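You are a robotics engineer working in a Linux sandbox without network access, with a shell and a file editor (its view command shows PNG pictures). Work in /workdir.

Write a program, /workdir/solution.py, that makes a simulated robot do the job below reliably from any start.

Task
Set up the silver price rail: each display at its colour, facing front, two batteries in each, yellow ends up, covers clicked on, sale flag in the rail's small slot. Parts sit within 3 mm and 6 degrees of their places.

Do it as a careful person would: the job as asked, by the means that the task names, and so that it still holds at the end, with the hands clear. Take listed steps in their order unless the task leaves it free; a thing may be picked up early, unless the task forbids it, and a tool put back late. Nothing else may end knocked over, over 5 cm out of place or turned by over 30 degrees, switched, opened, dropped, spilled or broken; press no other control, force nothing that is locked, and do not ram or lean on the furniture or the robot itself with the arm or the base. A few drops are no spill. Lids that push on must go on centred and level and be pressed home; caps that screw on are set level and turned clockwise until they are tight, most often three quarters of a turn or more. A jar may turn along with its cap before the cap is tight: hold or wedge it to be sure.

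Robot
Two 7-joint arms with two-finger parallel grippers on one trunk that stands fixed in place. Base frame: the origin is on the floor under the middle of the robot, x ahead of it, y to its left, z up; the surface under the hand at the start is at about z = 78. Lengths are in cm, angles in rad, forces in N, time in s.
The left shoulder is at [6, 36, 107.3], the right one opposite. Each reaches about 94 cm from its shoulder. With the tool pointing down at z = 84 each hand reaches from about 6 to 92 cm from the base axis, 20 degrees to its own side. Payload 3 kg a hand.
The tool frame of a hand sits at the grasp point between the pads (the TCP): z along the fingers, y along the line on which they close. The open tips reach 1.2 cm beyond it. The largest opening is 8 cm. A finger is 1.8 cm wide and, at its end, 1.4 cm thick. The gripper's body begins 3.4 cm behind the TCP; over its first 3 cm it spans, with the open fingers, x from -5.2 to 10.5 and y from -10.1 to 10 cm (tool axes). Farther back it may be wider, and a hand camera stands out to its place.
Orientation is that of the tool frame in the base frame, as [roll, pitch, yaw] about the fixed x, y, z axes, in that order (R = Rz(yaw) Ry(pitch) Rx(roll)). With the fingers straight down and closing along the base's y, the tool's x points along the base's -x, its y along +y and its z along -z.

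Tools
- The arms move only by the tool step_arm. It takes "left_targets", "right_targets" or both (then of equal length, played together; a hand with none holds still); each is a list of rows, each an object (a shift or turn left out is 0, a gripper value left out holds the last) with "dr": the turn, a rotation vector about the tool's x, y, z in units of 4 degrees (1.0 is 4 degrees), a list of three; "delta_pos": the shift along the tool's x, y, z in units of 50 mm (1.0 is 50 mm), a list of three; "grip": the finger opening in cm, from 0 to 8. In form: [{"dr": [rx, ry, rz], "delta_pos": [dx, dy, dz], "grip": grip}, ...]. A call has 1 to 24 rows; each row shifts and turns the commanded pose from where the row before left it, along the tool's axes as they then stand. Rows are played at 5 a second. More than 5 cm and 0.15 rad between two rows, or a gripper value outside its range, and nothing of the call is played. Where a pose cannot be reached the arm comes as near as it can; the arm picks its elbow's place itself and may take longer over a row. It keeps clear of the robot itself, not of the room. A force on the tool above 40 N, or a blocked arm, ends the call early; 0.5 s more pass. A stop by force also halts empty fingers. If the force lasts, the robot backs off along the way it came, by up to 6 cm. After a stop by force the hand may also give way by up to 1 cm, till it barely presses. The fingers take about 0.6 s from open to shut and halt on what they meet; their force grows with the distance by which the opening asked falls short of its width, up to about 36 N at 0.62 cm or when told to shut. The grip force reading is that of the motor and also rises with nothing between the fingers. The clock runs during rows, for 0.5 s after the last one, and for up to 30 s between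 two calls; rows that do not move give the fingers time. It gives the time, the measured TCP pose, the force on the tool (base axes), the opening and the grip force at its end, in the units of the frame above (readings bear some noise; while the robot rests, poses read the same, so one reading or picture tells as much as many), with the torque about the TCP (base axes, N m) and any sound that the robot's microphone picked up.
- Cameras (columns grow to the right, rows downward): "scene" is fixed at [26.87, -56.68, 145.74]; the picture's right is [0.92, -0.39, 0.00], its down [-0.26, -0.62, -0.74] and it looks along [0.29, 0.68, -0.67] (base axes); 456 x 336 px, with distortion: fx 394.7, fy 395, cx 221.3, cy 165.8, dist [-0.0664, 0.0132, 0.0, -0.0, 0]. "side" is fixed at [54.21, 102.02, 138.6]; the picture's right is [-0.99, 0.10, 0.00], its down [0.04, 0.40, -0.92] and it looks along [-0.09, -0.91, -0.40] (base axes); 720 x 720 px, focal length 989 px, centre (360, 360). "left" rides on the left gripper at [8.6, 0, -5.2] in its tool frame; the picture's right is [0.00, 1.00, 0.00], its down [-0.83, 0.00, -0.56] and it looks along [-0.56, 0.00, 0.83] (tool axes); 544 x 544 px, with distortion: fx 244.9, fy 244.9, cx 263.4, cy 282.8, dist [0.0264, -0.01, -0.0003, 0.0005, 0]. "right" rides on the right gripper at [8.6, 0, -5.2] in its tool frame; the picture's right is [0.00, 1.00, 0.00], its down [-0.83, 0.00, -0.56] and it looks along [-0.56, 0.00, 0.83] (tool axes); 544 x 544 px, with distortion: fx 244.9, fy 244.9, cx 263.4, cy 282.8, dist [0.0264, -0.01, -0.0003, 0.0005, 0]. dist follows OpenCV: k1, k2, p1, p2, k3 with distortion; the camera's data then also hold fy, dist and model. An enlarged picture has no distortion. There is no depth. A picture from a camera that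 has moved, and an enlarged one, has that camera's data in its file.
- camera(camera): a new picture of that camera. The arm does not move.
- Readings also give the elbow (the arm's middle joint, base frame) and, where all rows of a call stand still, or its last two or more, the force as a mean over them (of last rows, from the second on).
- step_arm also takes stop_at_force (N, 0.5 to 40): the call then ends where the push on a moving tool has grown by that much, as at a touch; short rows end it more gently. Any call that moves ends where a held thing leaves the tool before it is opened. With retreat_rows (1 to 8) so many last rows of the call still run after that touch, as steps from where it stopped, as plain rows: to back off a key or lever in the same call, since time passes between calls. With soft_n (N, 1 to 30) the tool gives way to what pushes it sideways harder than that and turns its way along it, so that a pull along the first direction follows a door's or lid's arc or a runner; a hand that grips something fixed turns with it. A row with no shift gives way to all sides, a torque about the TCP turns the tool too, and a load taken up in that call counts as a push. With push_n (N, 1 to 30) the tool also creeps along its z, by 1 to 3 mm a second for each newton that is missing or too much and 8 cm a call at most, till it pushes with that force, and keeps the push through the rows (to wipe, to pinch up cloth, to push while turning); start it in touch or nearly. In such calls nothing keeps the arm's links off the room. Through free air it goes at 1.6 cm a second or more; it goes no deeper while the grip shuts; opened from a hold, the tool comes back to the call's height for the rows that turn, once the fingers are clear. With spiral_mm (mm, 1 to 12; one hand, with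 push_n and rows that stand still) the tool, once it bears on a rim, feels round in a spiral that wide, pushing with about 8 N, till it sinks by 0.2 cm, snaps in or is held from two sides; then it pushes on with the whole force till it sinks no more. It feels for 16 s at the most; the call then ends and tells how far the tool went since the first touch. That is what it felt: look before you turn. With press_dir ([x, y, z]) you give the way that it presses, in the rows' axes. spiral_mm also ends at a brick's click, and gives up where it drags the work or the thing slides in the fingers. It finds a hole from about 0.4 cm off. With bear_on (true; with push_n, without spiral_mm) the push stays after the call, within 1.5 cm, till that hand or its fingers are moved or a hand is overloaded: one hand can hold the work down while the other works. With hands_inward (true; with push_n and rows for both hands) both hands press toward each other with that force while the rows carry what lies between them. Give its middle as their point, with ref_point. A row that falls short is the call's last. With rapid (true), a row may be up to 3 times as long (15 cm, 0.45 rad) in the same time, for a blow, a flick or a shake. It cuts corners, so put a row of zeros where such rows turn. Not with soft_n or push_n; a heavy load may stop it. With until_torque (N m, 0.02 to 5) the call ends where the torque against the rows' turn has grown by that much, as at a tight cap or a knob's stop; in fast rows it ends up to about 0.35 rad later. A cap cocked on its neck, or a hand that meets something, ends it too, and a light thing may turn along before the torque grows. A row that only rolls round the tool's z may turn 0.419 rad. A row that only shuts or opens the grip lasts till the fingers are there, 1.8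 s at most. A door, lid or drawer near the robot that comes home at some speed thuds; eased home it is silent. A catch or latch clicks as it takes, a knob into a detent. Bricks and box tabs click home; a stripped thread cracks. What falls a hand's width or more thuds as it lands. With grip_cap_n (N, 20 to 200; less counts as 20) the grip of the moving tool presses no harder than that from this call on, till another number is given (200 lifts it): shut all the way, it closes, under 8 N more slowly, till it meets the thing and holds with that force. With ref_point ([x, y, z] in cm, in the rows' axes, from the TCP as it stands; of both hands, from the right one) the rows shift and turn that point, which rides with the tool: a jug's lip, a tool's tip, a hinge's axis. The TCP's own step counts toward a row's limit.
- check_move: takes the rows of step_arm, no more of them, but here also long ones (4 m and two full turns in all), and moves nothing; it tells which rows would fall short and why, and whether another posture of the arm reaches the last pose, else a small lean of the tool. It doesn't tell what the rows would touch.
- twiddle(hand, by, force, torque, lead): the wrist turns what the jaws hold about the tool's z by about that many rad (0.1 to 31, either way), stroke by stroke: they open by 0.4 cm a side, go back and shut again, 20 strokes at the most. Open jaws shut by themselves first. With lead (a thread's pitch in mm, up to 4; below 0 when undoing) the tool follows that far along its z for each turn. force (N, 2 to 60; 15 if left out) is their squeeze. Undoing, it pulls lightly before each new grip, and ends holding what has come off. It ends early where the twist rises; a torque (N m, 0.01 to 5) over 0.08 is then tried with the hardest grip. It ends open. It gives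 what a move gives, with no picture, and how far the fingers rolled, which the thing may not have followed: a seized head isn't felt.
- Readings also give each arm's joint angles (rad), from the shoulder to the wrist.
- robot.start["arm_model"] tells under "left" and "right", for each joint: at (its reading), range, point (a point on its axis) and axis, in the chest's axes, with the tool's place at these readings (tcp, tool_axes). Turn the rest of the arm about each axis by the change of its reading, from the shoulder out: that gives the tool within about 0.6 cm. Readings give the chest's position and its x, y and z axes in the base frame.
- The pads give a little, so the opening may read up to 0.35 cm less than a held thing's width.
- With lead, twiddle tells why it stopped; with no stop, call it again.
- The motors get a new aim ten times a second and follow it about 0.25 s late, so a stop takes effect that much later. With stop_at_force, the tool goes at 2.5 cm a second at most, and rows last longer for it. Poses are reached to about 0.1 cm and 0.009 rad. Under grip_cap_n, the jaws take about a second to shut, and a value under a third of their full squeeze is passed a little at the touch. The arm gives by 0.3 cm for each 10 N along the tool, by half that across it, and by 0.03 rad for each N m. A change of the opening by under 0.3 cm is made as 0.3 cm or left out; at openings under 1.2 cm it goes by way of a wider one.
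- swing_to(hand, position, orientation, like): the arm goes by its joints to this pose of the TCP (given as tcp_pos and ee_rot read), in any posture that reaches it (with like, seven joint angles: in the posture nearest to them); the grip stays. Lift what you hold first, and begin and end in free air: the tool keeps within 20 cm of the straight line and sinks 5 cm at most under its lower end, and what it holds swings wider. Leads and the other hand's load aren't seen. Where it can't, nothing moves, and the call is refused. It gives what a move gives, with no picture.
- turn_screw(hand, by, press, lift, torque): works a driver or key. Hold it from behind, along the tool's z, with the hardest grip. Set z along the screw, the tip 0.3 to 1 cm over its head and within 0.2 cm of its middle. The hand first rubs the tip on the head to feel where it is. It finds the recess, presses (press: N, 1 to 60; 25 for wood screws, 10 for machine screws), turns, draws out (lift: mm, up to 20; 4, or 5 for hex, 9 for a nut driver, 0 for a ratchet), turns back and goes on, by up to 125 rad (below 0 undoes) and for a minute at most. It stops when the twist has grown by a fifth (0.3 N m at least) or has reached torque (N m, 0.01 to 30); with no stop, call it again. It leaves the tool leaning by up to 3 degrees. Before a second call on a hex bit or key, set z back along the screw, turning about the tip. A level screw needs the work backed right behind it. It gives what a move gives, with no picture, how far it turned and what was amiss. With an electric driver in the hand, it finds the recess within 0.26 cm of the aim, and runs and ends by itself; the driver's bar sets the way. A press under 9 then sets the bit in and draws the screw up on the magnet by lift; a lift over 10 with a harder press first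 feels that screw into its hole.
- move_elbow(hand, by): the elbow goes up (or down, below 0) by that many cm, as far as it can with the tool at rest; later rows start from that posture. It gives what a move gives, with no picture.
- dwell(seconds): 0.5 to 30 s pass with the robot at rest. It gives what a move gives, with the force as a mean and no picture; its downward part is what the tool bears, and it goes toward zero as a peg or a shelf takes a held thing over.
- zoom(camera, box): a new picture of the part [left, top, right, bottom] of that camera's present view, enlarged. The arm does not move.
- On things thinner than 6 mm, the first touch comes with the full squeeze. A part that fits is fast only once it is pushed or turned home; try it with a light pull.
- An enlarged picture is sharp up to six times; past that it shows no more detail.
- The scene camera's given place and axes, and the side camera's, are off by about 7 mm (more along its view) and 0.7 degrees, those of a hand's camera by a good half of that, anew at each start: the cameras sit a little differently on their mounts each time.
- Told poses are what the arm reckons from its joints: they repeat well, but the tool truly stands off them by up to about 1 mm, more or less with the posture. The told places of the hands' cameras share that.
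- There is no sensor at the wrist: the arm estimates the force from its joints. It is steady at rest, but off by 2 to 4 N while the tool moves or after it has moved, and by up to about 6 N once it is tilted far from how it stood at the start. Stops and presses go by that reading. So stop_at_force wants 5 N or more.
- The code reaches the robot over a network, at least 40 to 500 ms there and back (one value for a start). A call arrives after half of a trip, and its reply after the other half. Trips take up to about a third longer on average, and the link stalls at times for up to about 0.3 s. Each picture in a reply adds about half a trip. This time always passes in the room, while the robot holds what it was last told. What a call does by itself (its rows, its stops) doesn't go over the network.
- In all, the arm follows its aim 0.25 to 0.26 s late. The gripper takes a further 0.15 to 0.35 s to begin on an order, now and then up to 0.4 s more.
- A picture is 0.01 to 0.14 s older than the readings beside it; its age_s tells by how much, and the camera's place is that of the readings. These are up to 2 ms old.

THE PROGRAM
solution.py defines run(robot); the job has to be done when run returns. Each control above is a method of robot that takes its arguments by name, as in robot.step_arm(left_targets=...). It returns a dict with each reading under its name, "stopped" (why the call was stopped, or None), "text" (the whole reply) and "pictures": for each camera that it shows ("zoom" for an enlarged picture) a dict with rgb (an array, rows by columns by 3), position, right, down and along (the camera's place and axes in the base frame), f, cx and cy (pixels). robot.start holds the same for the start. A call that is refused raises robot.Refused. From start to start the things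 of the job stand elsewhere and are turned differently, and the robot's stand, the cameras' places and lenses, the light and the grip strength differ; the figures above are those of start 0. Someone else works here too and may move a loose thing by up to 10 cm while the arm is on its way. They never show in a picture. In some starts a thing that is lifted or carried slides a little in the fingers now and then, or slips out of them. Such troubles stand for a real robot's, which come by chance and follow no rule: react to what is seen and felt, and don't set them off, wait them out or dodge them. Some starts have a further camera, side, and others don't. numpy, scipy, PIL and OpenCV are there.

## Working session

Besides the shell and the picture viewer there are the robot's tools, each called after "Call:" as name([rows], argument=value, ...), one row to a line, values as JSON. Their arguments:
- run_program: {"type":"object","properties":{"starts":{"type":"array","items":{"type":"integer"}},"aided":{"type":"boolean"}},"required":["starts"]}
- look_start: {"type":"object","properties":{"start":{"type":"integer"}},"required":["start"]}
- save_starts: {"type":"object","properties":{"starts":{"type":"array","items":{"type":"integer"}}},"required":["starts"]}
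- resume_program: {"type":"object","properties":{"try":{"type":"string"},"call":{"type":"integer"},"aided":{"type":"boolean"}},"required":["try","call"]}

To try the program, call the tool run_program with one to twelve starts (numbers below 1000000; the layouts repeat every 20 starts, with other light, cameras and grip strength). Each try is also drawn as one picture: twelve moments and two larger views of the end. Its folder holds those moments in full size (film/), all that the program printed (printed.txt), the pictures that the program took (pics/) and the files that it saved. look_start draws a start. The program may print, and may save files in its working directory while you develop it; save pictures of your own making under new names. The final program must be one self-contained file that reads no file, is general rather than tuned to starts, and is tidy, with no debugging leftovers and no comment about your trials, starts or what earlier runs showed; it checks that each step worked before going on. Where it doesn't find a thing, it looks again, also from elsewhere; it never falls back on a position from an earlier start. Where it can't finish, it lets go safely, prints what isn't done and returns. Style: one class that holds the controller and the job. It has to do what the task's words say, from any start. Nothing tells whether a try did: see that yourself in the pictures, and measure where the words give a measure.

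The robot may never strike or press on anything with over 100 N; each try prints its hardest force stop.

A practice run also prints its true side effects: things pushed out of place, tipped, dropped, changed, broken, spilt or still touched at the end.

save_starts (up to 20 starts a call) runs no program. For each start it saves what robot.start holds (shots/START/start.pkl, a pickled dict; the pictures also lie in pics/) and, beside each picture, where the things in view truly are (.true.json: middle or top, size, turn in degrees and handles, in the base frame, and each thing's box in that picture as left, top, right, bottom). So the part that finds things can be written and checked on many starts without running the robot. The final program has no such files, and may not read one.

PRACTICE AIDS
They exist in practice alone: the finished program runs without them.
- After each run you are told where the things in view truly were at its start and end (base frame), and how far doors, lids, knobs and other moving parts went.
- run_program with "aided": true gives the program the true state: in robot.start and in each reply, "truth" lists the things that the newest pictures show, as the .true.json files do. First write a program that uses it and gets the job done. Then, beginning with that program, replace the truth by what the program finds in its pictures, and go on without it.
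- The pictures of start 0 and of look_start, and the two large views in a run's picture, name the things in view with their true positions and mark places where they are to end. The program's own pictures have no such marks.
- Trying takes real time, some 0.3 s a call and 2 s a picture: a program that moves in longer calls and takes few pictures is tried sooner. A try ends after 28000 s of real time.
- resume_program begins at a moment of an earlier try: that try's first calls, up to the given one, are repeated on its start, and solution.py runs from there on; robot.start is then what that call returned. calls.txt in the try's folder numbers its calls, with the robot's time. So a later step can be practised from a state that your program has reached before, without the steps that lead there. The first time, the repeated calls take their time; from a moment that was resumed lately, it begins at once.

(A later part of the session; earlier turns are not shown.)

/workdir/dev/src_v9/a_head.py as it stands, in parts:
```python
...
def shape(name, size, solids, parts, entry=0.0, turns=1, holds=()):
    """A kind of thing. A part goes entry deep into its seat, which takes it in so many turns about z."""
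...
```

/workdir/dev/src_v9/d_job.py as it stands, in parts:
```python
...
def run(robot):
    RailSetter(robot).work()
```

Call:
run_program(starts=[412,413,414,415,416,417,418,419,420,421,422,423])

```text
start 412: the program ran to its end; ended at 557 s after 323 calls; force stops 0; side effects: none; picture: runs/067_start412/film.png
truly, at the start (base frame, cm): price display middle [48.5, 9.1, 82.0], turned -90.0 degrees; battery middle [48.0, -11.0, 81.9], turned -90.0 degrees; battery middle [48.0, -15.5, 81.9], turned -90.0 degrees; price display middle [48.5, -2.3, 82.0], turned -90.0 degrees; battery middle [48.0, -20.0, 81.9], turned -90.0 degrees; battery middle [43.0, -11.0, 81.9], turned -90.0 degrees; price display middle [48.5, 20.5, 82.0], turned -90.0 degrees; battery middle [43.0, -15.5, 81.9], turned -90.0 degrees; battery middle [43.0, -20.0, 81.9], turned -90.0 degrees; sale flag middle [56.8, -18.5, 83.6], turned -90.0 degrees; battery cover middle [41.1, 8.3, 80.4], turned 115.0 degrees; battery cover middle [42.5, -2.3, 80.4], turned -90.0 degrees; battery cover middle [42.5, 20.5, 80.4], turned -90.0 degrees; delivery note middle [69.4, -15.0, 78.0], turned -95.0 degrees; spray bottle trigger middle [84.8, 7.1, 100.5], turned to -0.0 degrees (shut 0.0, open 20.0); crumpled paper middle [68.1, -0.5, 79.6]
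truly, at the end (base frame, cm): price display middle [57.5, 18.5, 84.4], turned -90.0 degrees; battery middle [57.5, 16.5, 86.6], turned -45.0 degrees; battery middle [57.5, 6.5, 86.6], turned -45.0 degrees; price display middle [57.5, 8.5, 84.4], turned -90.0 degrees; battery middle [57.6, -3.5, 86.6], turned -92.0 degrees; battery middle [57.5, 20.4, 86.6], turned -45.0 degrees; price display middle [57.5, -1.5, 84.4], turned -90.0 degrees; battery middle [57.4, 10.4, 86.6], turned -44.0 degrees; battery middle [57.5, 0.6, 86.6], turned -89.0 degrees; sale flag middle [57.5, -9.0, 85.8], turned -90.0 degrees; battery cover middle [57.5, 8.5, 88.2], turned 90.0 degrees; battery cover middle [57.5, -1.5, 88.2], turned -90.0 degrees; battery cover middle [57.5, 18.5, 88.2], turned -90.0 degrees
truly, parts that move: spray bottle trigger turns from 0 (shut) to 20 (open) degrees: -0 at the start, -0 to -0 on the way, -0 at the end; right bench drawer slides from 0 (shut) to 380 (open) mm: 0 at the start, 0 to 0 on the way, 0 at the end
The price rail is set up.

start 413: the program ran to its end; ended at 584 s after 328 calls; force stops 0; side effects: none; picture: runs/067_start413/film.png
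truly, at the start (base frame, cm): price display middle [43.5, 14.1, 82.0], turned -90.0 degrees; battery middle [43.0, -6.0, 81.9], turned -90.0 degrees; battery middle [43.0, -10.5, 81.9], turned -90.0 degrees; price display middle [43.5, 2.7, 82.0], turned -90.0 degrees; battery middle [43.0, -15.0, 81.9], turned -90.0 degrees; battery middle [38.0, -6.0, 81.9], turned -90.0 degrees; price display middle [43.5, 25.5, 82.0], turned -90.0 degrees; battery middle [38.0, -10.5, 81.9], turned -90.0 degrees; battery middle [38.0, -15.0, 81.9], turned -90.0 degrees; sale flag middle [51.8, -13.5, 83.6], turned -90.0 degrees; battery cover middle [37.5, 14.1, 80.4], turned -90.0 degrees; battery cover middle [37.5, 2.7, 80.4], turned -90.0 degrees; battery cover middle [36.1, 27.3, 80.4], turned -176.0 degrees; delivery note middle [64.4, -10.0, 78.0], turned -95.0 degrees; crumpled paper middle [63.1, 4.4, 79.6]; price rail middle [52.5, 11.0, 80.9], turned -90.0 degrees
truly, at the end (base frame, cm): price display middle [52.5, 23.5, 84.4], turned -90.0 degrees; battery middle [52.5, 21.5, 86.6], turned -90.0 degrees; battery middle [52.5, 11.5, 86.6], turned -46.0 degrees; price display middle [52.5, 13.4, 84.4], turned -90.0 degrees; battery middle [52.5, 1.6, 86.6], turned -45.0 degrees; battery middle [52.5, 25.5, 86.6], turned -45.0 degrees; price display middle [52.5, 3.5, 84.4], turned -90.0 degrees; battery middle [52.4, 15.4, 86.6], turned -45.0 degrees; battery middle [52.4, 5.5, 86.6], turned -45.0 degrees; sale flag middle [52.5, -4.0, 85.8], turned -90.0 degrees; battery cover middle [52.5, 13.4, 88.2], turned -90.0 degrees; battery cover middle [52.5, 3.5, 88.2], turned -90.0 degrees; battery cover middle [52.5, 23.5, 88.2], turned 90.0 degrees
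truly, parts that move: right bench drawer slides from 0 (shut) to 380 (open) mm: 0 at the start, 0 to 0 on the way, 0 at the end
The price rail is set up.

start 414: the program ran to its end; ended at 489 s after 304 calls; force stops 0; side effects: none; picture: runs/067_start414/film.png
truly, at the start (base frame, cm): price display middle [63.5, 9.1, 82.0], turned -90.0 degrees; battery middle [63.0, -11.0, 81.9], turned -90.0 degrees; battery middle [63.0, -15.5, 81.9], turned -90.0 degrees; price display middle [63.5, -2.3, 82.0], turned -90.0 degrees; battery middle [63.0, -20.0, 81.9], turned -90.0 degrees; battery middle [58.0, -11.0, 81.9], turned -90.0 degrees; price display middle [63.5, 20.5, 82.0], turned -90.0 degrees; battery middle [58.0, -15.5, 81.9], turned -90.0 degrees; battery middle [58.0, -20.0, 81.9], turned -90.0 degrees; sale flag middle [71.8, -18.5, 83.6], turned -90.0 degrees; battery cover middle [55.6, 7.8, 80.4], turned -55.0 degrees; battery cover middle [57.5, -2.3, 80.4], turned -90.0 degrees; battery cover middle [57.5, 20.5, 80.4], turned -90.0 degrees; parts board middle [65.3, 1.5, 79.6], turned -90.0 degrees; price rail middle [72.5, 6.0, 80.9], turned -90.0 degrees; sample cup middle [89.0, 20.5, 80.9], turned -90.0 degrees
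truly, at the end (base frame, cm): price display middle [72.5, 18.4, 84.4], turned -90.0 degrees; battery middle [72.5, 16.5, 86.6], turned -94.0 degrees; battery middle [72.5, 6.5, 86.6], turned -84.0 degrees; price display middle [72.5, 8.5, 84.4], turned -90.0 degrees; battery middle [72.5, -3.5, 86.6], turned -89.0 degrees; battery middle [72.5, 20.5, 86.6], turned -45.0 degrees; price display middle [72.5, -1.5, 84.4], turned -90.0 degrees; battery middle [72.5, 10.5, 86.6], turned -45.0 degrees; battery middle [72.5, 0.4, 86.6], turned -89.0 degrees; sale flag middle [72.5, -9.0, 85.8], turned -90.0 degrees; battery cover middle [72.5, 8.5, 88.2], turned -90.0 degrees; battery cover middle [72.5, -1.5, 88.2], turned -90.0 degrees; battery cover middle [72.5, 18.4, 88.2], turned -90.0 degrees
truly, parts that move: right bench drawer slides from 0 (shut) to 380 (open) mm: 0 at the start, 0 to 0 on the way, 0 at the end
The price rail is set up.

start 415: the program ran to its end; ended at 536 s after 332 calls; force stops 0; side effects: none; picture: runs/067_start415/film.png
truly, at the start (base frame, cm): price display middle [58.5, 9.1, 82.0], turned -90.0 degrees; battery middle [58.0, -11.0, 81.9], turned -90.0 degrees; battery middle [58.0, -15.5, 81.9], turned -90.0 degrees; price display middle [58.5, -2.3, 82.0], turned -90.0 degrees; battery middle [58.0, -20.0, 81.9], turned -90.0 degrees; battery middle [53.0, -11.0, 81.9], turned -90.0 degrees; price display middle [58.5, 20.5, 82.0], turned -90.0 degrees; battery middle [53.0, -15.5, 81.9], turned -90.0 degrees; battery middle [53.0, -20.0, 81.9], turned -90.0 degrees; sale flag middle [66.8, -18.5, 83.6], turned -90.0 degrees; battery cover middle [52.5, 9.1, 80.4], turned -90.0 degrees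; battery cover middle [52.5, -2.3, 80.4], turned -90.0 degrees; battery cover middle [52.5, 20.5, 80.4], turned -90.0 degrees; price rail middle [67.5, 6.0, 80.9], turned -90.0 degrees; sample cup middle [84.0, 20.5, 80.9], turned -90.0 degrees; sponge middle [79.0, 10.5, 79.6]
truly, at the end (base frame, cm): price display middle [67.5, 18.5, 84.4], turned -90.0 degrees; battery middle [67.5, 16.5, 86.6], turned -89.0 degrees; battery middle [67.5, 6.5, 86.6], turned -90.0 degrees; price display middle [67.5, 8.5, 84.4], turned -90.0 degrees; battery middle [67.5, -3.5, 86.6], turned -89.0 degrees; battery middle [67.5, 20.5, 86.6], turned -45.0 degrees; price display middle [67.5, -1.5, 84.4], turned -90.0 degrees; battery middle [67.5, 10.4, 86.6], turned -65.0 degrees; battery middle [67.5, 0.5, 86.6], turned -89.0 degrees; sale flag middle [67.5, -9.0, 85.8], turned -90.0 degrees; battery cover middle [67.5, 8.5, 88.2], turned -90.0 degrees; battery cover middle [67.5, -1.5, 88.2], turned -90.0 degrees; battery cover middle [67.5, 18.5, 88.2], turned -90.0 degrees
truly, parts that move: right bench drawer slides from 0 (shut) to 380 (open) mm: 0 at the start, 0 to 0 on the way, 0 at the end
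The price rail is set up.

start 416: the program ran to its end; ended at 526 s after 311 calls; force stops 0; side effects: none; picture: runs/067_start416/film.png
truly, at the start (base frame, cm): price display middle [58.5, 14.1, 82.0], turned -90.0 degrees; battery middle [58.0, -6.0, 81.9], turned -90.0 degrees; battery middle [58.0, -10.5, 81.9], turned -90.0 degrees; price display middle [58.5, 2.7, 82.0], turned -90.0 degrees; battery middle [58.0, -15.0, 81.9], turned -90.0 degrees; battery middle [53.0, -6.0, 81.9], turned -90.0 degrees; price display middle [58.5, 25.5, 82.0], turned -90.0 degrees; battery middle [53.0, -10.5, 81.9], turned -90.0 degrees; battery middle [53.0, -15.0, 81.9], turned -90.0 degrees; sale flag middle [66.8, -13.5, 83.6], turned -90.0 degrees; battery cover middle [52.5, 14.1, 80.4], turned -90.0 degrees; battery cover middle [52.5, 2.7, 80.4], turned -90.0 degrees; battery cover middle [52.5, 25.5, 80.4], turned -90.0 degrees; parts board middle [60.3, 6.5, 79.6], turned -90.0 degrees; price rail middle [67.5, 11.0, 80.9], turned -90.0 degrees; spray bottle trigger middle [94.8, 12.1, 100.5], turned to -0.0 degrees (shut 0.0, open 20.0)
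truly, at the end (base frame, cm): price display middle [67.5, 23.5, 84.4], turned -90.0 degrees; battery middle [67.5, 21.5, 86.6], turned -90.0 degrees; battery middle [67.5, 11.5, 86.6], turned -46.0 degrees; price display middle [67.5, 13.5, 84.4], turned -90.0 degrees; battery middle [67.5, 1.5, 86.6], turned -41.0 degrees; battery middle [67.5, 25.5, 86.6], turned -45.0 degrees; price display middle [67.5, 3.5, 84.4], turned -90.0 degrees; battery middle [67.5, 15.5, 86.6], turned -46.0 degrees; battery middle [67.5, 5.6, 86.6], turned -45.0 degrees; sale flag middle [67.5, -4.0, 85.8], turned -91.0 degrees; battery cover middle [67.5, 13.5, 88.2], turned -90.0 degrees; battery cover middle [67.5, 3.5, 88.2], turned -90.0 degrees; battery cover middle [67.5, 23.5, 88.2], turned -90.0 degrees
truly, parts that move: spray bottle trigger turns from 0 (shut) to 20 (open) degrees: -0 at the start, -0 to -0 on the way, -0 at the end
The price rail is set up.

start 417: the program ran to its end; ended at 534 s after 318 calls; force stops 0; side effects: none; picture: runs/067_start417/film.png
truly, at the start (base frame, cm): price display middle [48.5, 14.1, 82.0], turned -90.0 degrees; battery middle [48.0, -6.0, 81.9], turned -90.0 degrees; battery middle [48.0, -10.5, 81.9], turned -90.0 degrees; price display middle [48.5, 2.7, 82.0], turned -90.0 degrees; battery middle [48.0, -15.0, 81.9], turned -90.0 degrees; battery middle [43.0, -6.0, 81.9], turned -90.0 degrees; price display middle [48.5, 25.5, 82.0], turned -90.0 degrees; battery middle [43.0, -10.5, 81.9], turned -90.0 degrees; battery middle [43.0, -15.0, 81.9], turned -90.0 degrees; sale flag middle [56.8, -13.5, 83.6], turned -90.0 degrees; battery cover middle [42.5, 14.1, 80.4], turned -90.0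 degrees; battery cover middle [42.5, 2.7, 80.4], turned -90.0 degrees; battery cover middle [42.5, 25.5, 80.4], turned -90.0 degrees; delivery note middle [69.4, -10.0, 78.0], turned -95.0 degrees; price rail middle [57.5, 11.0, 80.9], turned -90.0 degrees; parts board middle [50.3, 6.5, 79.6], turned -90.0 degrees
truly, at the end (base frame, cm): price display middle [57.5, 23.5, 84.4], turned -90.0 degrees; battery middle [57.5, 21.4, 86.6], turned -90.0 degrees; battery middle [57.5, 11.5, 86.6], turned -48.0 degrees; price display middle [57.5, 13.5, 84.4], turned -90.0 degrees; battery middle [57.5, 1.6, 86.6], turned -46.0 degrees; battery middle [57.4, 25.5, 86.6], turned -46.0 degrees; price display middle [57.5, 3.5, 84.4], turned -90.0 degrees; battery middle [57.5, 15.5, 86.6], turned -65.0 degrees; battery middle [57.5, 5.6, 86.6], turned -47.0 degrees; sale flag middle [57.5, -4.0, 85.8], turned -90.0 degrees; battery cover middle [57.5, 13.5, 88.2], turned -90.0 degrees; battery cover middle [57.5, 3.5, 88.2], turned -90.0 degrees; battery cover middle [57.5, 23.5, 88.2], turned -90.0 degrees
truly, parts that move: right bench drawer slides from 0 (shut) to 380 (open) mm: 0 at the start, 0 to 0 on the way, 0 at the end
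The price rail is set up.

start 418: the program ran to its end; ended at 605 s after 351 calls; force stops 0; side effects: none; picture: runs/067_start418/film.png
truly, at the start (base frame, cm): price display middle [58.5, 14.1, 82.0], turned -90.0 degrees; battery middle [58.0, -6.0, 81.9], turned -90.0 degrees; battery middle [58.0, -10.5, 81.9], turned -90.0 degrees; price display middle [58.5, 2.7, 82.0], turned -90.0 degrees; battery middle [58.0, -15.0, 81.9], turned -90.0 degrees; battery middle [53.0, -6.0, 81.9], turned -90.0 degrees; price display middle [58.5, 25.5, 82.0], turned -90.0 degrees; battery middle [53.0, -10.5, 81.9], turned -90.0 degrees; battery middle [53.0, -15.0, 81.9], turned -90.0 degrees; sale flag middle [66.8, -13.5, 83.6], turned -90.0 degrees; battery cover middle [52.5, 14.1, 80.4], turned -90.0 degrees; battery cover middle [52.5, 2.7, 80.4], turned -90.0 degrees; battery cover middle [52.5, 25.5, 80.4], turned -90.0 degrees; parts board middle [60.3, 6.5, 79.6], turned -90.0 degrees; price rail middle [67.5, 11.0, 80.9], turned -90.0 degrees; delivery note middle [79.4, -10.0, 78.0], turned -95.0 degrees
truly, at the end (base frame, cm): price display middle [67.5, 23.5, 84.4], turned -90.0 degrees; battery middle [67.5, 21.5, 86.6], turned -80.0 degrees; battery middle [67.5, 11.6, 86.6], turned -54.0 degrees; price display middle [67.5, 13.5, 84.4], turned -90.0 degrees; battery middle [67.5, 1.6, 86.6], turned -44.0 degrees; battery middle [67.5, 25.5, 86.6], turned -46.0 degrees; price display middle [67.5, 3.5, 84.4], turned -90.0 degrees; battery middle [67.5, 15.6, 86.6], turned -50.0 degrees; battery middle [67.5, 5.5, 86.6], turned -44.0 degrees; sale flag middle [67.5, -4.0, 85.8], turned -91.0 degrees; battery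 cover middle [67.5, 13.5, 88.2], turned -90.0 degrees; battery cover middle [67.5, 3.5, 88.2], turned -90.0 degrees; battery cover middle [67.5, 23.5, 88.2], turned -90.0 degrees
truly, parts that move: right bench drawer slides from 0 (shut) to 380 (open) mm: 0 at the start, 0 to 0 on the way, 0 at the end
The price rail is set up.

start 419: the program ran to its end; ended at 615 s after 311 calls; force stops 0; side effects: none; picture: runs/067_start419/film.png
truly, at the start (base frame, cm): price display middle [48.5, 14.1, 82.0], turned -90.0 degrees; battery middle [48.0, -6.0, 81.9], turned -90.0 degrees; battery middle [48.0, -10.5, 81.9], turned -90.0 degrees; price display middle [48.5, 2.7, 82.0], turned -90.0 degrees; battery middle [48.0, -15.0, 81.9], turned -90.0 degrees; battery middle [43.0, -6.0, 81.9], turned -90.0 degrees; price display middle [48.5, 25.5, 82.0], turned -90.0 degrees; battery middle [43.0, -10.5, 81.9], turned -90.0 degrees; battery middle [43.0, -15.0, 81.9], turned -90.0 degrees; sale flag middle [56.8, -13.5, 83.6], turned -90.0 degrees; battery cover middle [42.5, 14.1, 80.4], turned -90.0 degrees; battery cover middle [42.5, 2.7, 80.4], turned -90.0 degrees; battery cover middle [42.5, 25.5, 80.4], turned -90.0 degrees; price rail middle [57.5, 11.0, 80.9], turned -90.0 degrees; parts board middle [50.3, 6.5, 79.6], turned -90.0 degrees; sample cup middle [74.0, 25.5, 80.9], turned -90.0 degrees
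truly, at the end (base frame, cm): price display middle [57.5, 23.4, 84.4], turned -90.0 degrees; battery middle [57.6, 21.4, 86.6], turned -92.0 degrees; battery middle [57.5, 11.5, 86.6], turned -44.0 degrees; price display middle [57.5, 13.4, 84.4], turned -90.0 degrees; battery middle [57.5, 1.4, 86.6], turned -46.0 degrees; battery middle [57.5, 25.5, 86.6], turned -47.0 degrees; price display middle [57.5, 3.4, 84.4], turned -90.0 degrees; battery middle [57.5, 15.4, 86.6], turned -45.0 degrees; battery middle [57.5, 5.4, 86.6], turned -45.0 degrees; sale flag middle [57.4, -4.0, 85.8], turned -90.0 degrees; battery cover middle [57.5, 13.4, 88.2], turned -90.0 degrees; battery cover middle [57.5, 3.4, 88.2], turned -90.0 degrees; battery cover middle [57.5, 23.4, 88.2], turned -90.0 degrees
truly, parts that move: right bench drawer slides from 0 (shut) to 380 (open) mm: 0 at the start, 0 to 0 on the way, 0 at the end
The price rail is set up.

start 420: the program ran to its end; ended at 490 s after 316 calls; force stops 0; side effects: none; picture: runs/067_start420/film.png
truly, at the start (base frame, cm): price display middle [53.5, 4.1, 82.0], turned -90.0 degrees; battery middle [53.0, -16.0, 81.9], turned -90.0 degrees; battery middle [53.0, -20.5, 81.9], turned -90.0 degrees; price display middle [53.5, -7.3, 82.0], turned -90.0 degrees; battery middle [53.0, -25.0, 81.9], turned -90.0 degrees; battery middle [48.0, -16.0, 81.9], turned -90.0 degrees; price display middle [53.5, 15.5, 82.0], turned -90.0 degrees; battery middle [48.0, -20.5, 81.9], turned -90.0 degrees; battery middle [48.0, -25.0, 81.9], turned -90.0 degrees; sale flag middle [61.8, -23.5, 83.6], turned -90.0 degrees; battery cover middle [47.5, 4.1, 80.4], turned -90.0 degrees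; battery cover middle [46.1, -10.5, 80.4], turned 142.0 degrees; battery cover middle [47.5, 15.5, 80.4], turned -90.0 degrees; parts board middle [55.2, -3.5, 79.6], turned -90.0 degrees; price rail middle [62.5, 1.0, 80.9], turned -90.0 degrees; crumpled paper middle [73.1, -5.6, 79.6]
truly, at the end (base frame, cm): price display middle [62.5, 13.5, 84.4], turned -90.0 degrees; battery middle [62.5, 11.5, 86.6], turned -45.0 degrees; battery middle [62.4, 1.5, 86.6], turned -90.0 degrees; price display middle [62.5, 3.5, 84.4], turned -90.0 degrees; battery middle [62.5, -8.5, 86.6], turned -89.0 degrees; battery middle [62.5, 15.5, 86.6], turned -45.0 degrees; price display middle [62.5, -6.5, 84.4], turned -90.0 degrees; battery middle [62.5, 5.5, 86.6], turned -90.0 degrees; battery middle [62.5, -4.5, 86.6], turned -90.0 degrees; sale flag middle [62.5, -14.0, 85.8], turned -90.0 degrees; battery cover middle [62.5, 3.5, 88.2], turned -90.0 degrees; battery cover middle [62.5, -6.5, 88.2], turned 91.0 degrees; battery cover middle [62.5, 13.5, 88.2], turned -90.0 degrees
truly, parts that move: right bench drawer slides from 0 (shut) to 380 (open) mm: 0 at the start, 0 to 0 on the way, 0 at the end
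The price rail is set up.

start 421: the program ran to its end; ended at 581 s after 317 calls; force stops 0; side effects: none; picture: runs/067_start421/film.png
truly, at the start (base frame, cm): price display middle [53.5, 19.1, 82.0], turned -90.0 degrees; battery middle [53.0, -1.0, 81.9], turned -90.0 degrees; battery middle [53.0, -5.5, 81.9], turned -90.0 degrees; price display middle [53.5, 7.7, 82.0], turned -90.0 degrees; battery middle [53.0, -10.0, 81.9], turned -90.0 degrees; battery middle [48.0, -1.0, 81.9], turned -90.0 degrees; price display middle [53.5, 30.5, 82.0], turned -90.0 degrees; battery middle [48.0, -5.5, 81.9], turned -90.0 degrees; battery middle [48.0, -10.0, 81.9], turned -90.0 degrees; sale flag middle [61.8, -8.5, 83.6], turned -90.0 degrees; battery cover middle [47.5, 19.1, 80.4], turned -90.0 degrees; battery cover middle [47.5, 7.7, 80.4], turned -90.0 degrees; battery cover middle [46.0, 33.1, 80.4], turned 112.0 degrees; delivery note middle [74.4, -5.0, 78.0], turned -95.0 degrees; crumpled paper middle [73.1, 9.5, 79.6]; ink pad middle [88.4, -6.0, 78.8], turned 0.0 degrees
truly, at the end (base frame, cm): price display middle [62.5, 28.5, 84.4], turned -90.0 degrees; battery middle [62.5, 26.4, 86.6], turned -89.0 degrees; battery middle [62.5, 16.5, 86.6], turned -48.0 degrees; price display middle [62.5, 18.5, 84.4], turned -90.0 degrees; battery middle [62.5, 6.5, 86.6], turned -45.0 degrees; battery middle [62.5, 30.5, 86.6], turned -45.0 degrees; price display middle [62.5, 8.5, 84.4], turned -90.0 degrees; battery middle [62.5, 20.4, 86.6], turned -45.0 degrees; battery middle [62.5, 10.6, 86.6], turned -45.0 degrees; sale flag middle [62.5, 1.0, 85.8], turned -90.0 degrees; battery cover middle [62.5, 18.5,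 88.2], turned -90.0 degrees; battery cover middle [62.5, 8.5, 88.2], turned -90.0 degrees; battery cover middle [62.5, 28.5, 88.2], turned 90.0 degrees
truly, parts that move: right bench drawer slides from 0 (shut) to 380 (open) mm: 0 at the start, 0 to 0 on the way, 0 at the end
The price rail is set up.

start 422: the program ran to its end; ended at 625 s after 320 calls; force stops 0; side effects: none; picture: runs/067_start422/film.png
truly, at the start (base frame, cm): price display middle [43.5, 9.1, 82.0], turned -90.0 degrees; battery middle [43.0, -11.0, 81.9], turned -90.0 degrees; battery middle [43.0, -15.5, 81.9], turned -90.0 degrees; price display middle [43.5, -2.3, 82.0], turned -90.0 degrees; battery middle [43.0, -20.0, 81.9], turned -90.0 degrees; battery middle [38.0, -11.0, 81.9], turned -90.0 degrees; price display middle [43.5, 20.5, 82.0], turned -90.0 degrees; battery middle [38.0, -15.5, 81.9], turned -90.0 degrees; battery middle [38.0, -20.0, 81.9], turned -90.0 degrees; sale flag middle [51.8, -18.5, 83.6], turned -90.0 degrees; battery cover middle [35.8, 8.6, 80.4], turned -117.0 degrees; battery cover middle [37.5, -2.3, 80.4], turned -90.0 degrees; battery cover middle [37.8, 21.4, 80.4], turned -105.0 degrees; spray bottle trigger middle [79.8, 7.0, 100.5], turned to -0.0 degrees (shut 0.0, open 20.0); delivery note middle [64.4, -15.0, 78.0], turned -95.0 degrees; sample cup middle [69.0, 20.5, 80.9], turned -90.0 degrees
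truly, at the end (base frame, cm): price display middle [52.5, 18.5, 84.4], turned -90.0 degrees; battery middle [52.6, 16.5, 86.6], turned -45.0 degrees; battery middle [52.5, 6.5, 86.6], turned -45.0 degrees; price display middle [52.5, 8.4, 84.4], turned -90.0 degrees; battery middle [52.5, -3.6, 86.6], turned -90.0 degrees; battery middle [52.6, 20.5, 86.6], turned -90.0 degrees; price display middle [52.5, -1.6, 84.4], turned -90.0 degrees; battery middle [52.5, 10.4, 86.6], turned -45.0 degrees; battery middle [52.5, 0.4, 86.6], turned -45.0 degrees; sale flag middle [52.5, -9.0, 85.8], turned -90.0 degrees; battery cover middle [52.5, 8.4, 88.2], turned -90.0 degrees; battery cover middle [52.5, -1.6, 88.2], turned -90.0 degrees; battery cover middle [52.5, 18.5, 88.2], turned -90.0 degrees
truly, parts that move: spray bottle trigger turns from 0 (shut) to 20 (open) degrees: -0 at the start, -0 to -0 on the way, -0 at the end; right bench drawer slides from 0 (shut) to 380 (open) mm: 0 at the start, 0 to 0 on the way, 0 at the end
The price rail is set up.

start 423: the program ran to its end; ended at 588 s after 309 calls; force stops 0; side effects: none; picture: runs/067_start423/film.png
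truly, at the start (base frame, cm): price display middle [48.5, 4.1, 82.0], turned -90.0 degrees; battery middle [48.0, -16.0, 81.9], turned -90.0 degrees; battery middle [48.0, -20.5, 81.9], turned -90.0 degrees; price display middle [48.5, -7.3, 82.0], turned -90.0 degrees; battery middle [48.0, -25.0, 81.9], turned -90.0 degrees; battery middle [43.0, -16.0, 81.9], turned -90.0 degrees; price display middle [48.5, 15.5, 82.0], turned -90.0 degrees; battery middle [43.0, -20.5, 81.9], turned -90.0 degrees; battery middle [43.0, -25.0, 81.9], turned -90.0 degrees; sale flag middle [56.8, -23.5, 83.6], turned -90.0 degrees; battery cover middle [44.1, 1.8, 80.4], turned 104.0 degrees; battery cover middle [44.2, -9.9, 80.4], turned 87.0 degrees; battery cover middle [42.5, 15.5, 80.4], turned -90.0 degrees; sample cup middle [74.0, 15.5, 80.9], turned -90.0 degrees; tester cap middle [90.0, 15.5, 93.3], turned -90.0 degrees; spray bottle trigger middle [84.8, 2.0, 100.5], turned to -0.0 degrees (shut 0.0, open 20.0)
truly, at the end (base frame, cm): price display middle [57.5, 13.5, 84.4], turned -90.0 degrees; battery middle [57.5, 11.4, 86.6], turned -45.0 degrees; battery middle [57.5, 1.5, 86.6], turned -89.0 degrees; price display middle [57.5, 3.5, 84.4], turned -90.0 degrees; battery middle [57.5, -8.5, 86.6], turned -90.0 degrees; battery middle [57.5, 15.4, 86.6], turned -46.0 degrees; price display middle [57.5, -6.5, 84.4], turned -90.0 degrees; battery middle [57.4, 5.5, 86.6], turned -45.0 degrees; battery middle [57.5, -4.6, 86.6], turned -90.0 degrees; sale flag middle [57.5, -14.0, 85.8], turned -90.0 degrees; battery cover middle [57.5, 3.5, 88.2], turned 90.0 degrees; battery cover middle [57.5, -6.5, 88.2], turned 90.0 degrees; battery cover middle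 [57.5, 13.5, 88.2], turned -90.0 degrees
truly, parts that move: spray bottle trigger turns from 0 (shut) to 20 (open) degrees: -0 at the start, -0 to -0 on the way, -0 at the end; right bench drawer slides from 0 (shut) to 380 (open) mm: 0 at the start, 0 to 0 on the way, 0 at the end
The price rail is set up.
```

```bash
cd /workdir; for d in runs/067_start*; do echo $d wide=$(grep -c ' camera' $d/calls.txt) at $(grep ' camera' $d/calls.txt | cut -d' ' -f1 | tr '\n' ',') swings=$(grep -c swing $d/calls.txt); done; ls runs/067_start418/film | tail -4; python3 - <<'E'
import cv2,glob,numpy as np
ims=[]
for d in sorted(glob.glob('/workdir/runs/067_start*')):
    im=cv2.imread(d+'/film.png'); h,w=im.shape[:2]
    c=cv2.resize(im[600:1000,48:592],(544,400)); cv2.putText(c,d[-3:],(5,30),0,1,(0,255,255),2); ims.append(c)
cv2.imwrite('/tmp/ends.png',np.vstack([np.hstack(ims[i:i+3]) for i in range(0,12,3)]))
E
```

```text
runs/067_start412 wide=10 at 4,6,8,10,12,16,18,20,22,24, swings=1
runs/067_start413 wide=12 at 4,6,8,10,12,16,18,20,22,24,36,38, swings=0
runs/067_start414 wide=10 at 4,6,8,10,12,16,18,20,22,24, swings=0
runs/067_start415 wide=12 at 4,6,8,10,12,16,18,20,22,24,163,165, swings=0
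runs/067_start416 wide=10 at 4,6,8,10,12,16,18,20,22,24, swings=0
runs/067_start417 wide=10 at 4,6,8,10,12,16,18,20,22,24, swings=0
runs/067_start418 wide=14 at 4,6,8,10,12,16,18,20,22,24,275,277,295,297, swings=0
runs/067_start419 wide=10 at 4,6,8,10,12,16,18,20,22,24, swings=0
runs/067_start420 wide=10 at 4,6,8,10,12,16,18,20,22,24, swings=0
runs/067_start421 wide=10 at 4,6,8,10,12,16,18,20,22,24, swings=0
runs/067_start422 wide=10 at 4,6,8,10,12,16,18,20,22,24, swings=1
runs/067_start423 wide=10 at 4,6,8,10,12,16,18,20,22,24, swings=0
08_315s.png
09_394s.png
10_495s.png
11_605s.png
```

View /tmp/ends.png

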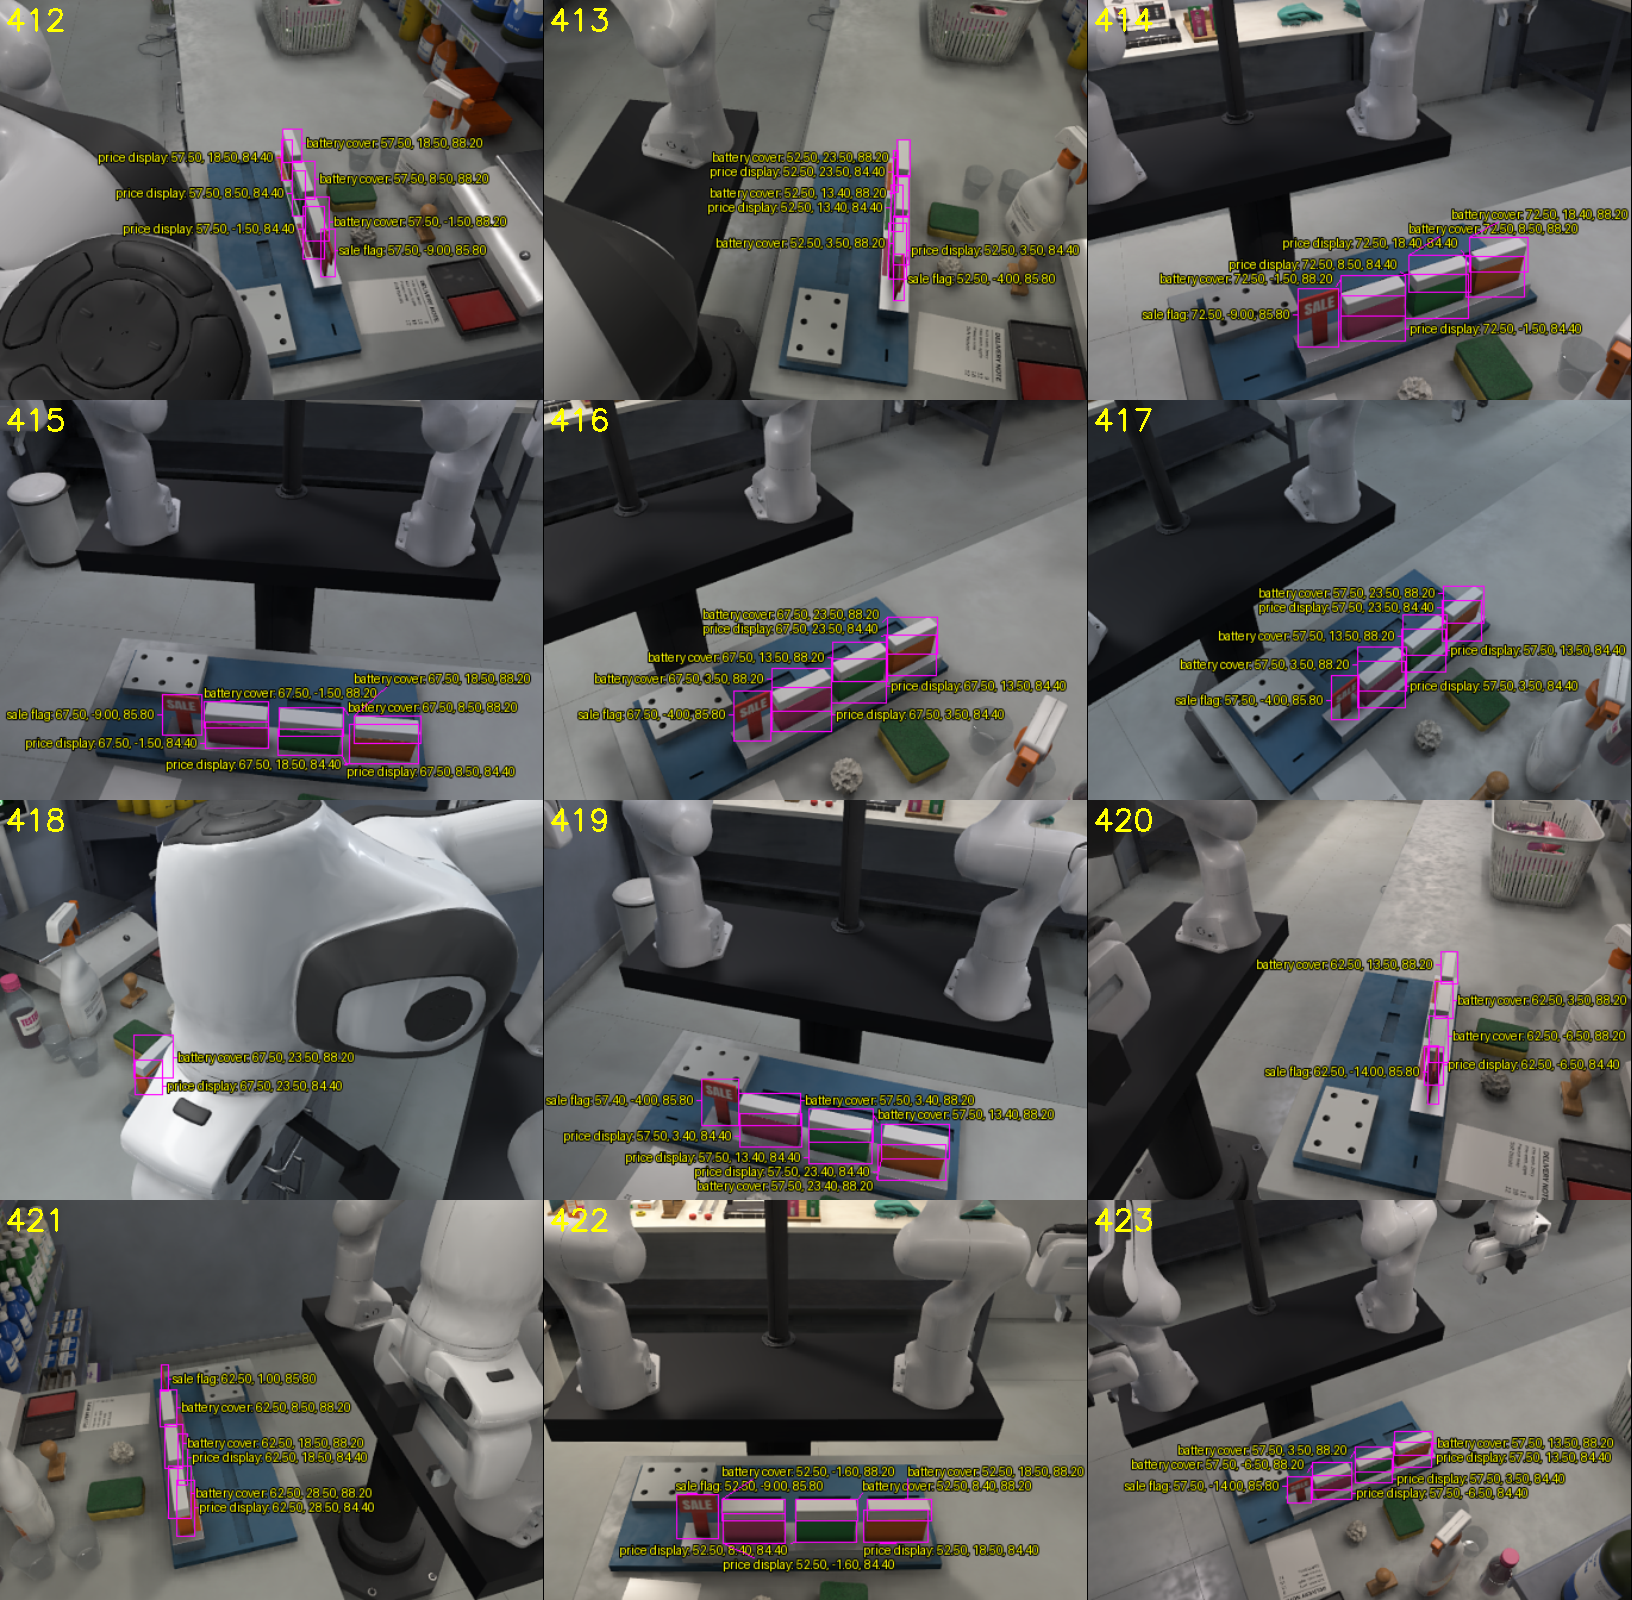

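```bash
cd /workdir; cat > /tmp/m.py <<'E'
import cv2,glob,numpy as np,sys,re
def pics(run,calls):
    names=[l.split() for l in open(f'/workdir/runs/{run}/calls.txt')]
    order=[int(n[0]) for n in names if n[-1] in('camera','zoom')]
    files=sorted(f for f in glob.glob(f'/workdir/runs/{run}/pics/*.png') if not f.split('/')[-1].startswith('000'))
    assert len(files)==len(order),(len(files),len(order))
    out=[]
    for c in calls:
        k=max(i for i,o in enumerate(order) if o<c)
        for j in (k-1,k,k+1,k+3):
            im=cv2.resize(cv2.imread(files[j]),(400,400)); cv2.putText(im,f'{run[-3:]}:{order[j]}',(5,25),0,0.8,(0,255,255),2); out.append(im)
    return out
ims=[]
for a in sys.argv[1:]:
    r,c=a.split(':'); ims+=pics(r,list(map(int,c.split(','))))
cv2.imwrite('/tmp/b.png',np.vstack([np.hstack(ims[i:i+4]) for i in range(0,len(ims),4)]))
E
python3 /tmp/m.py 067_start413:36 067_start415:163 067_start418:275,295
```

```text
(no output)
```

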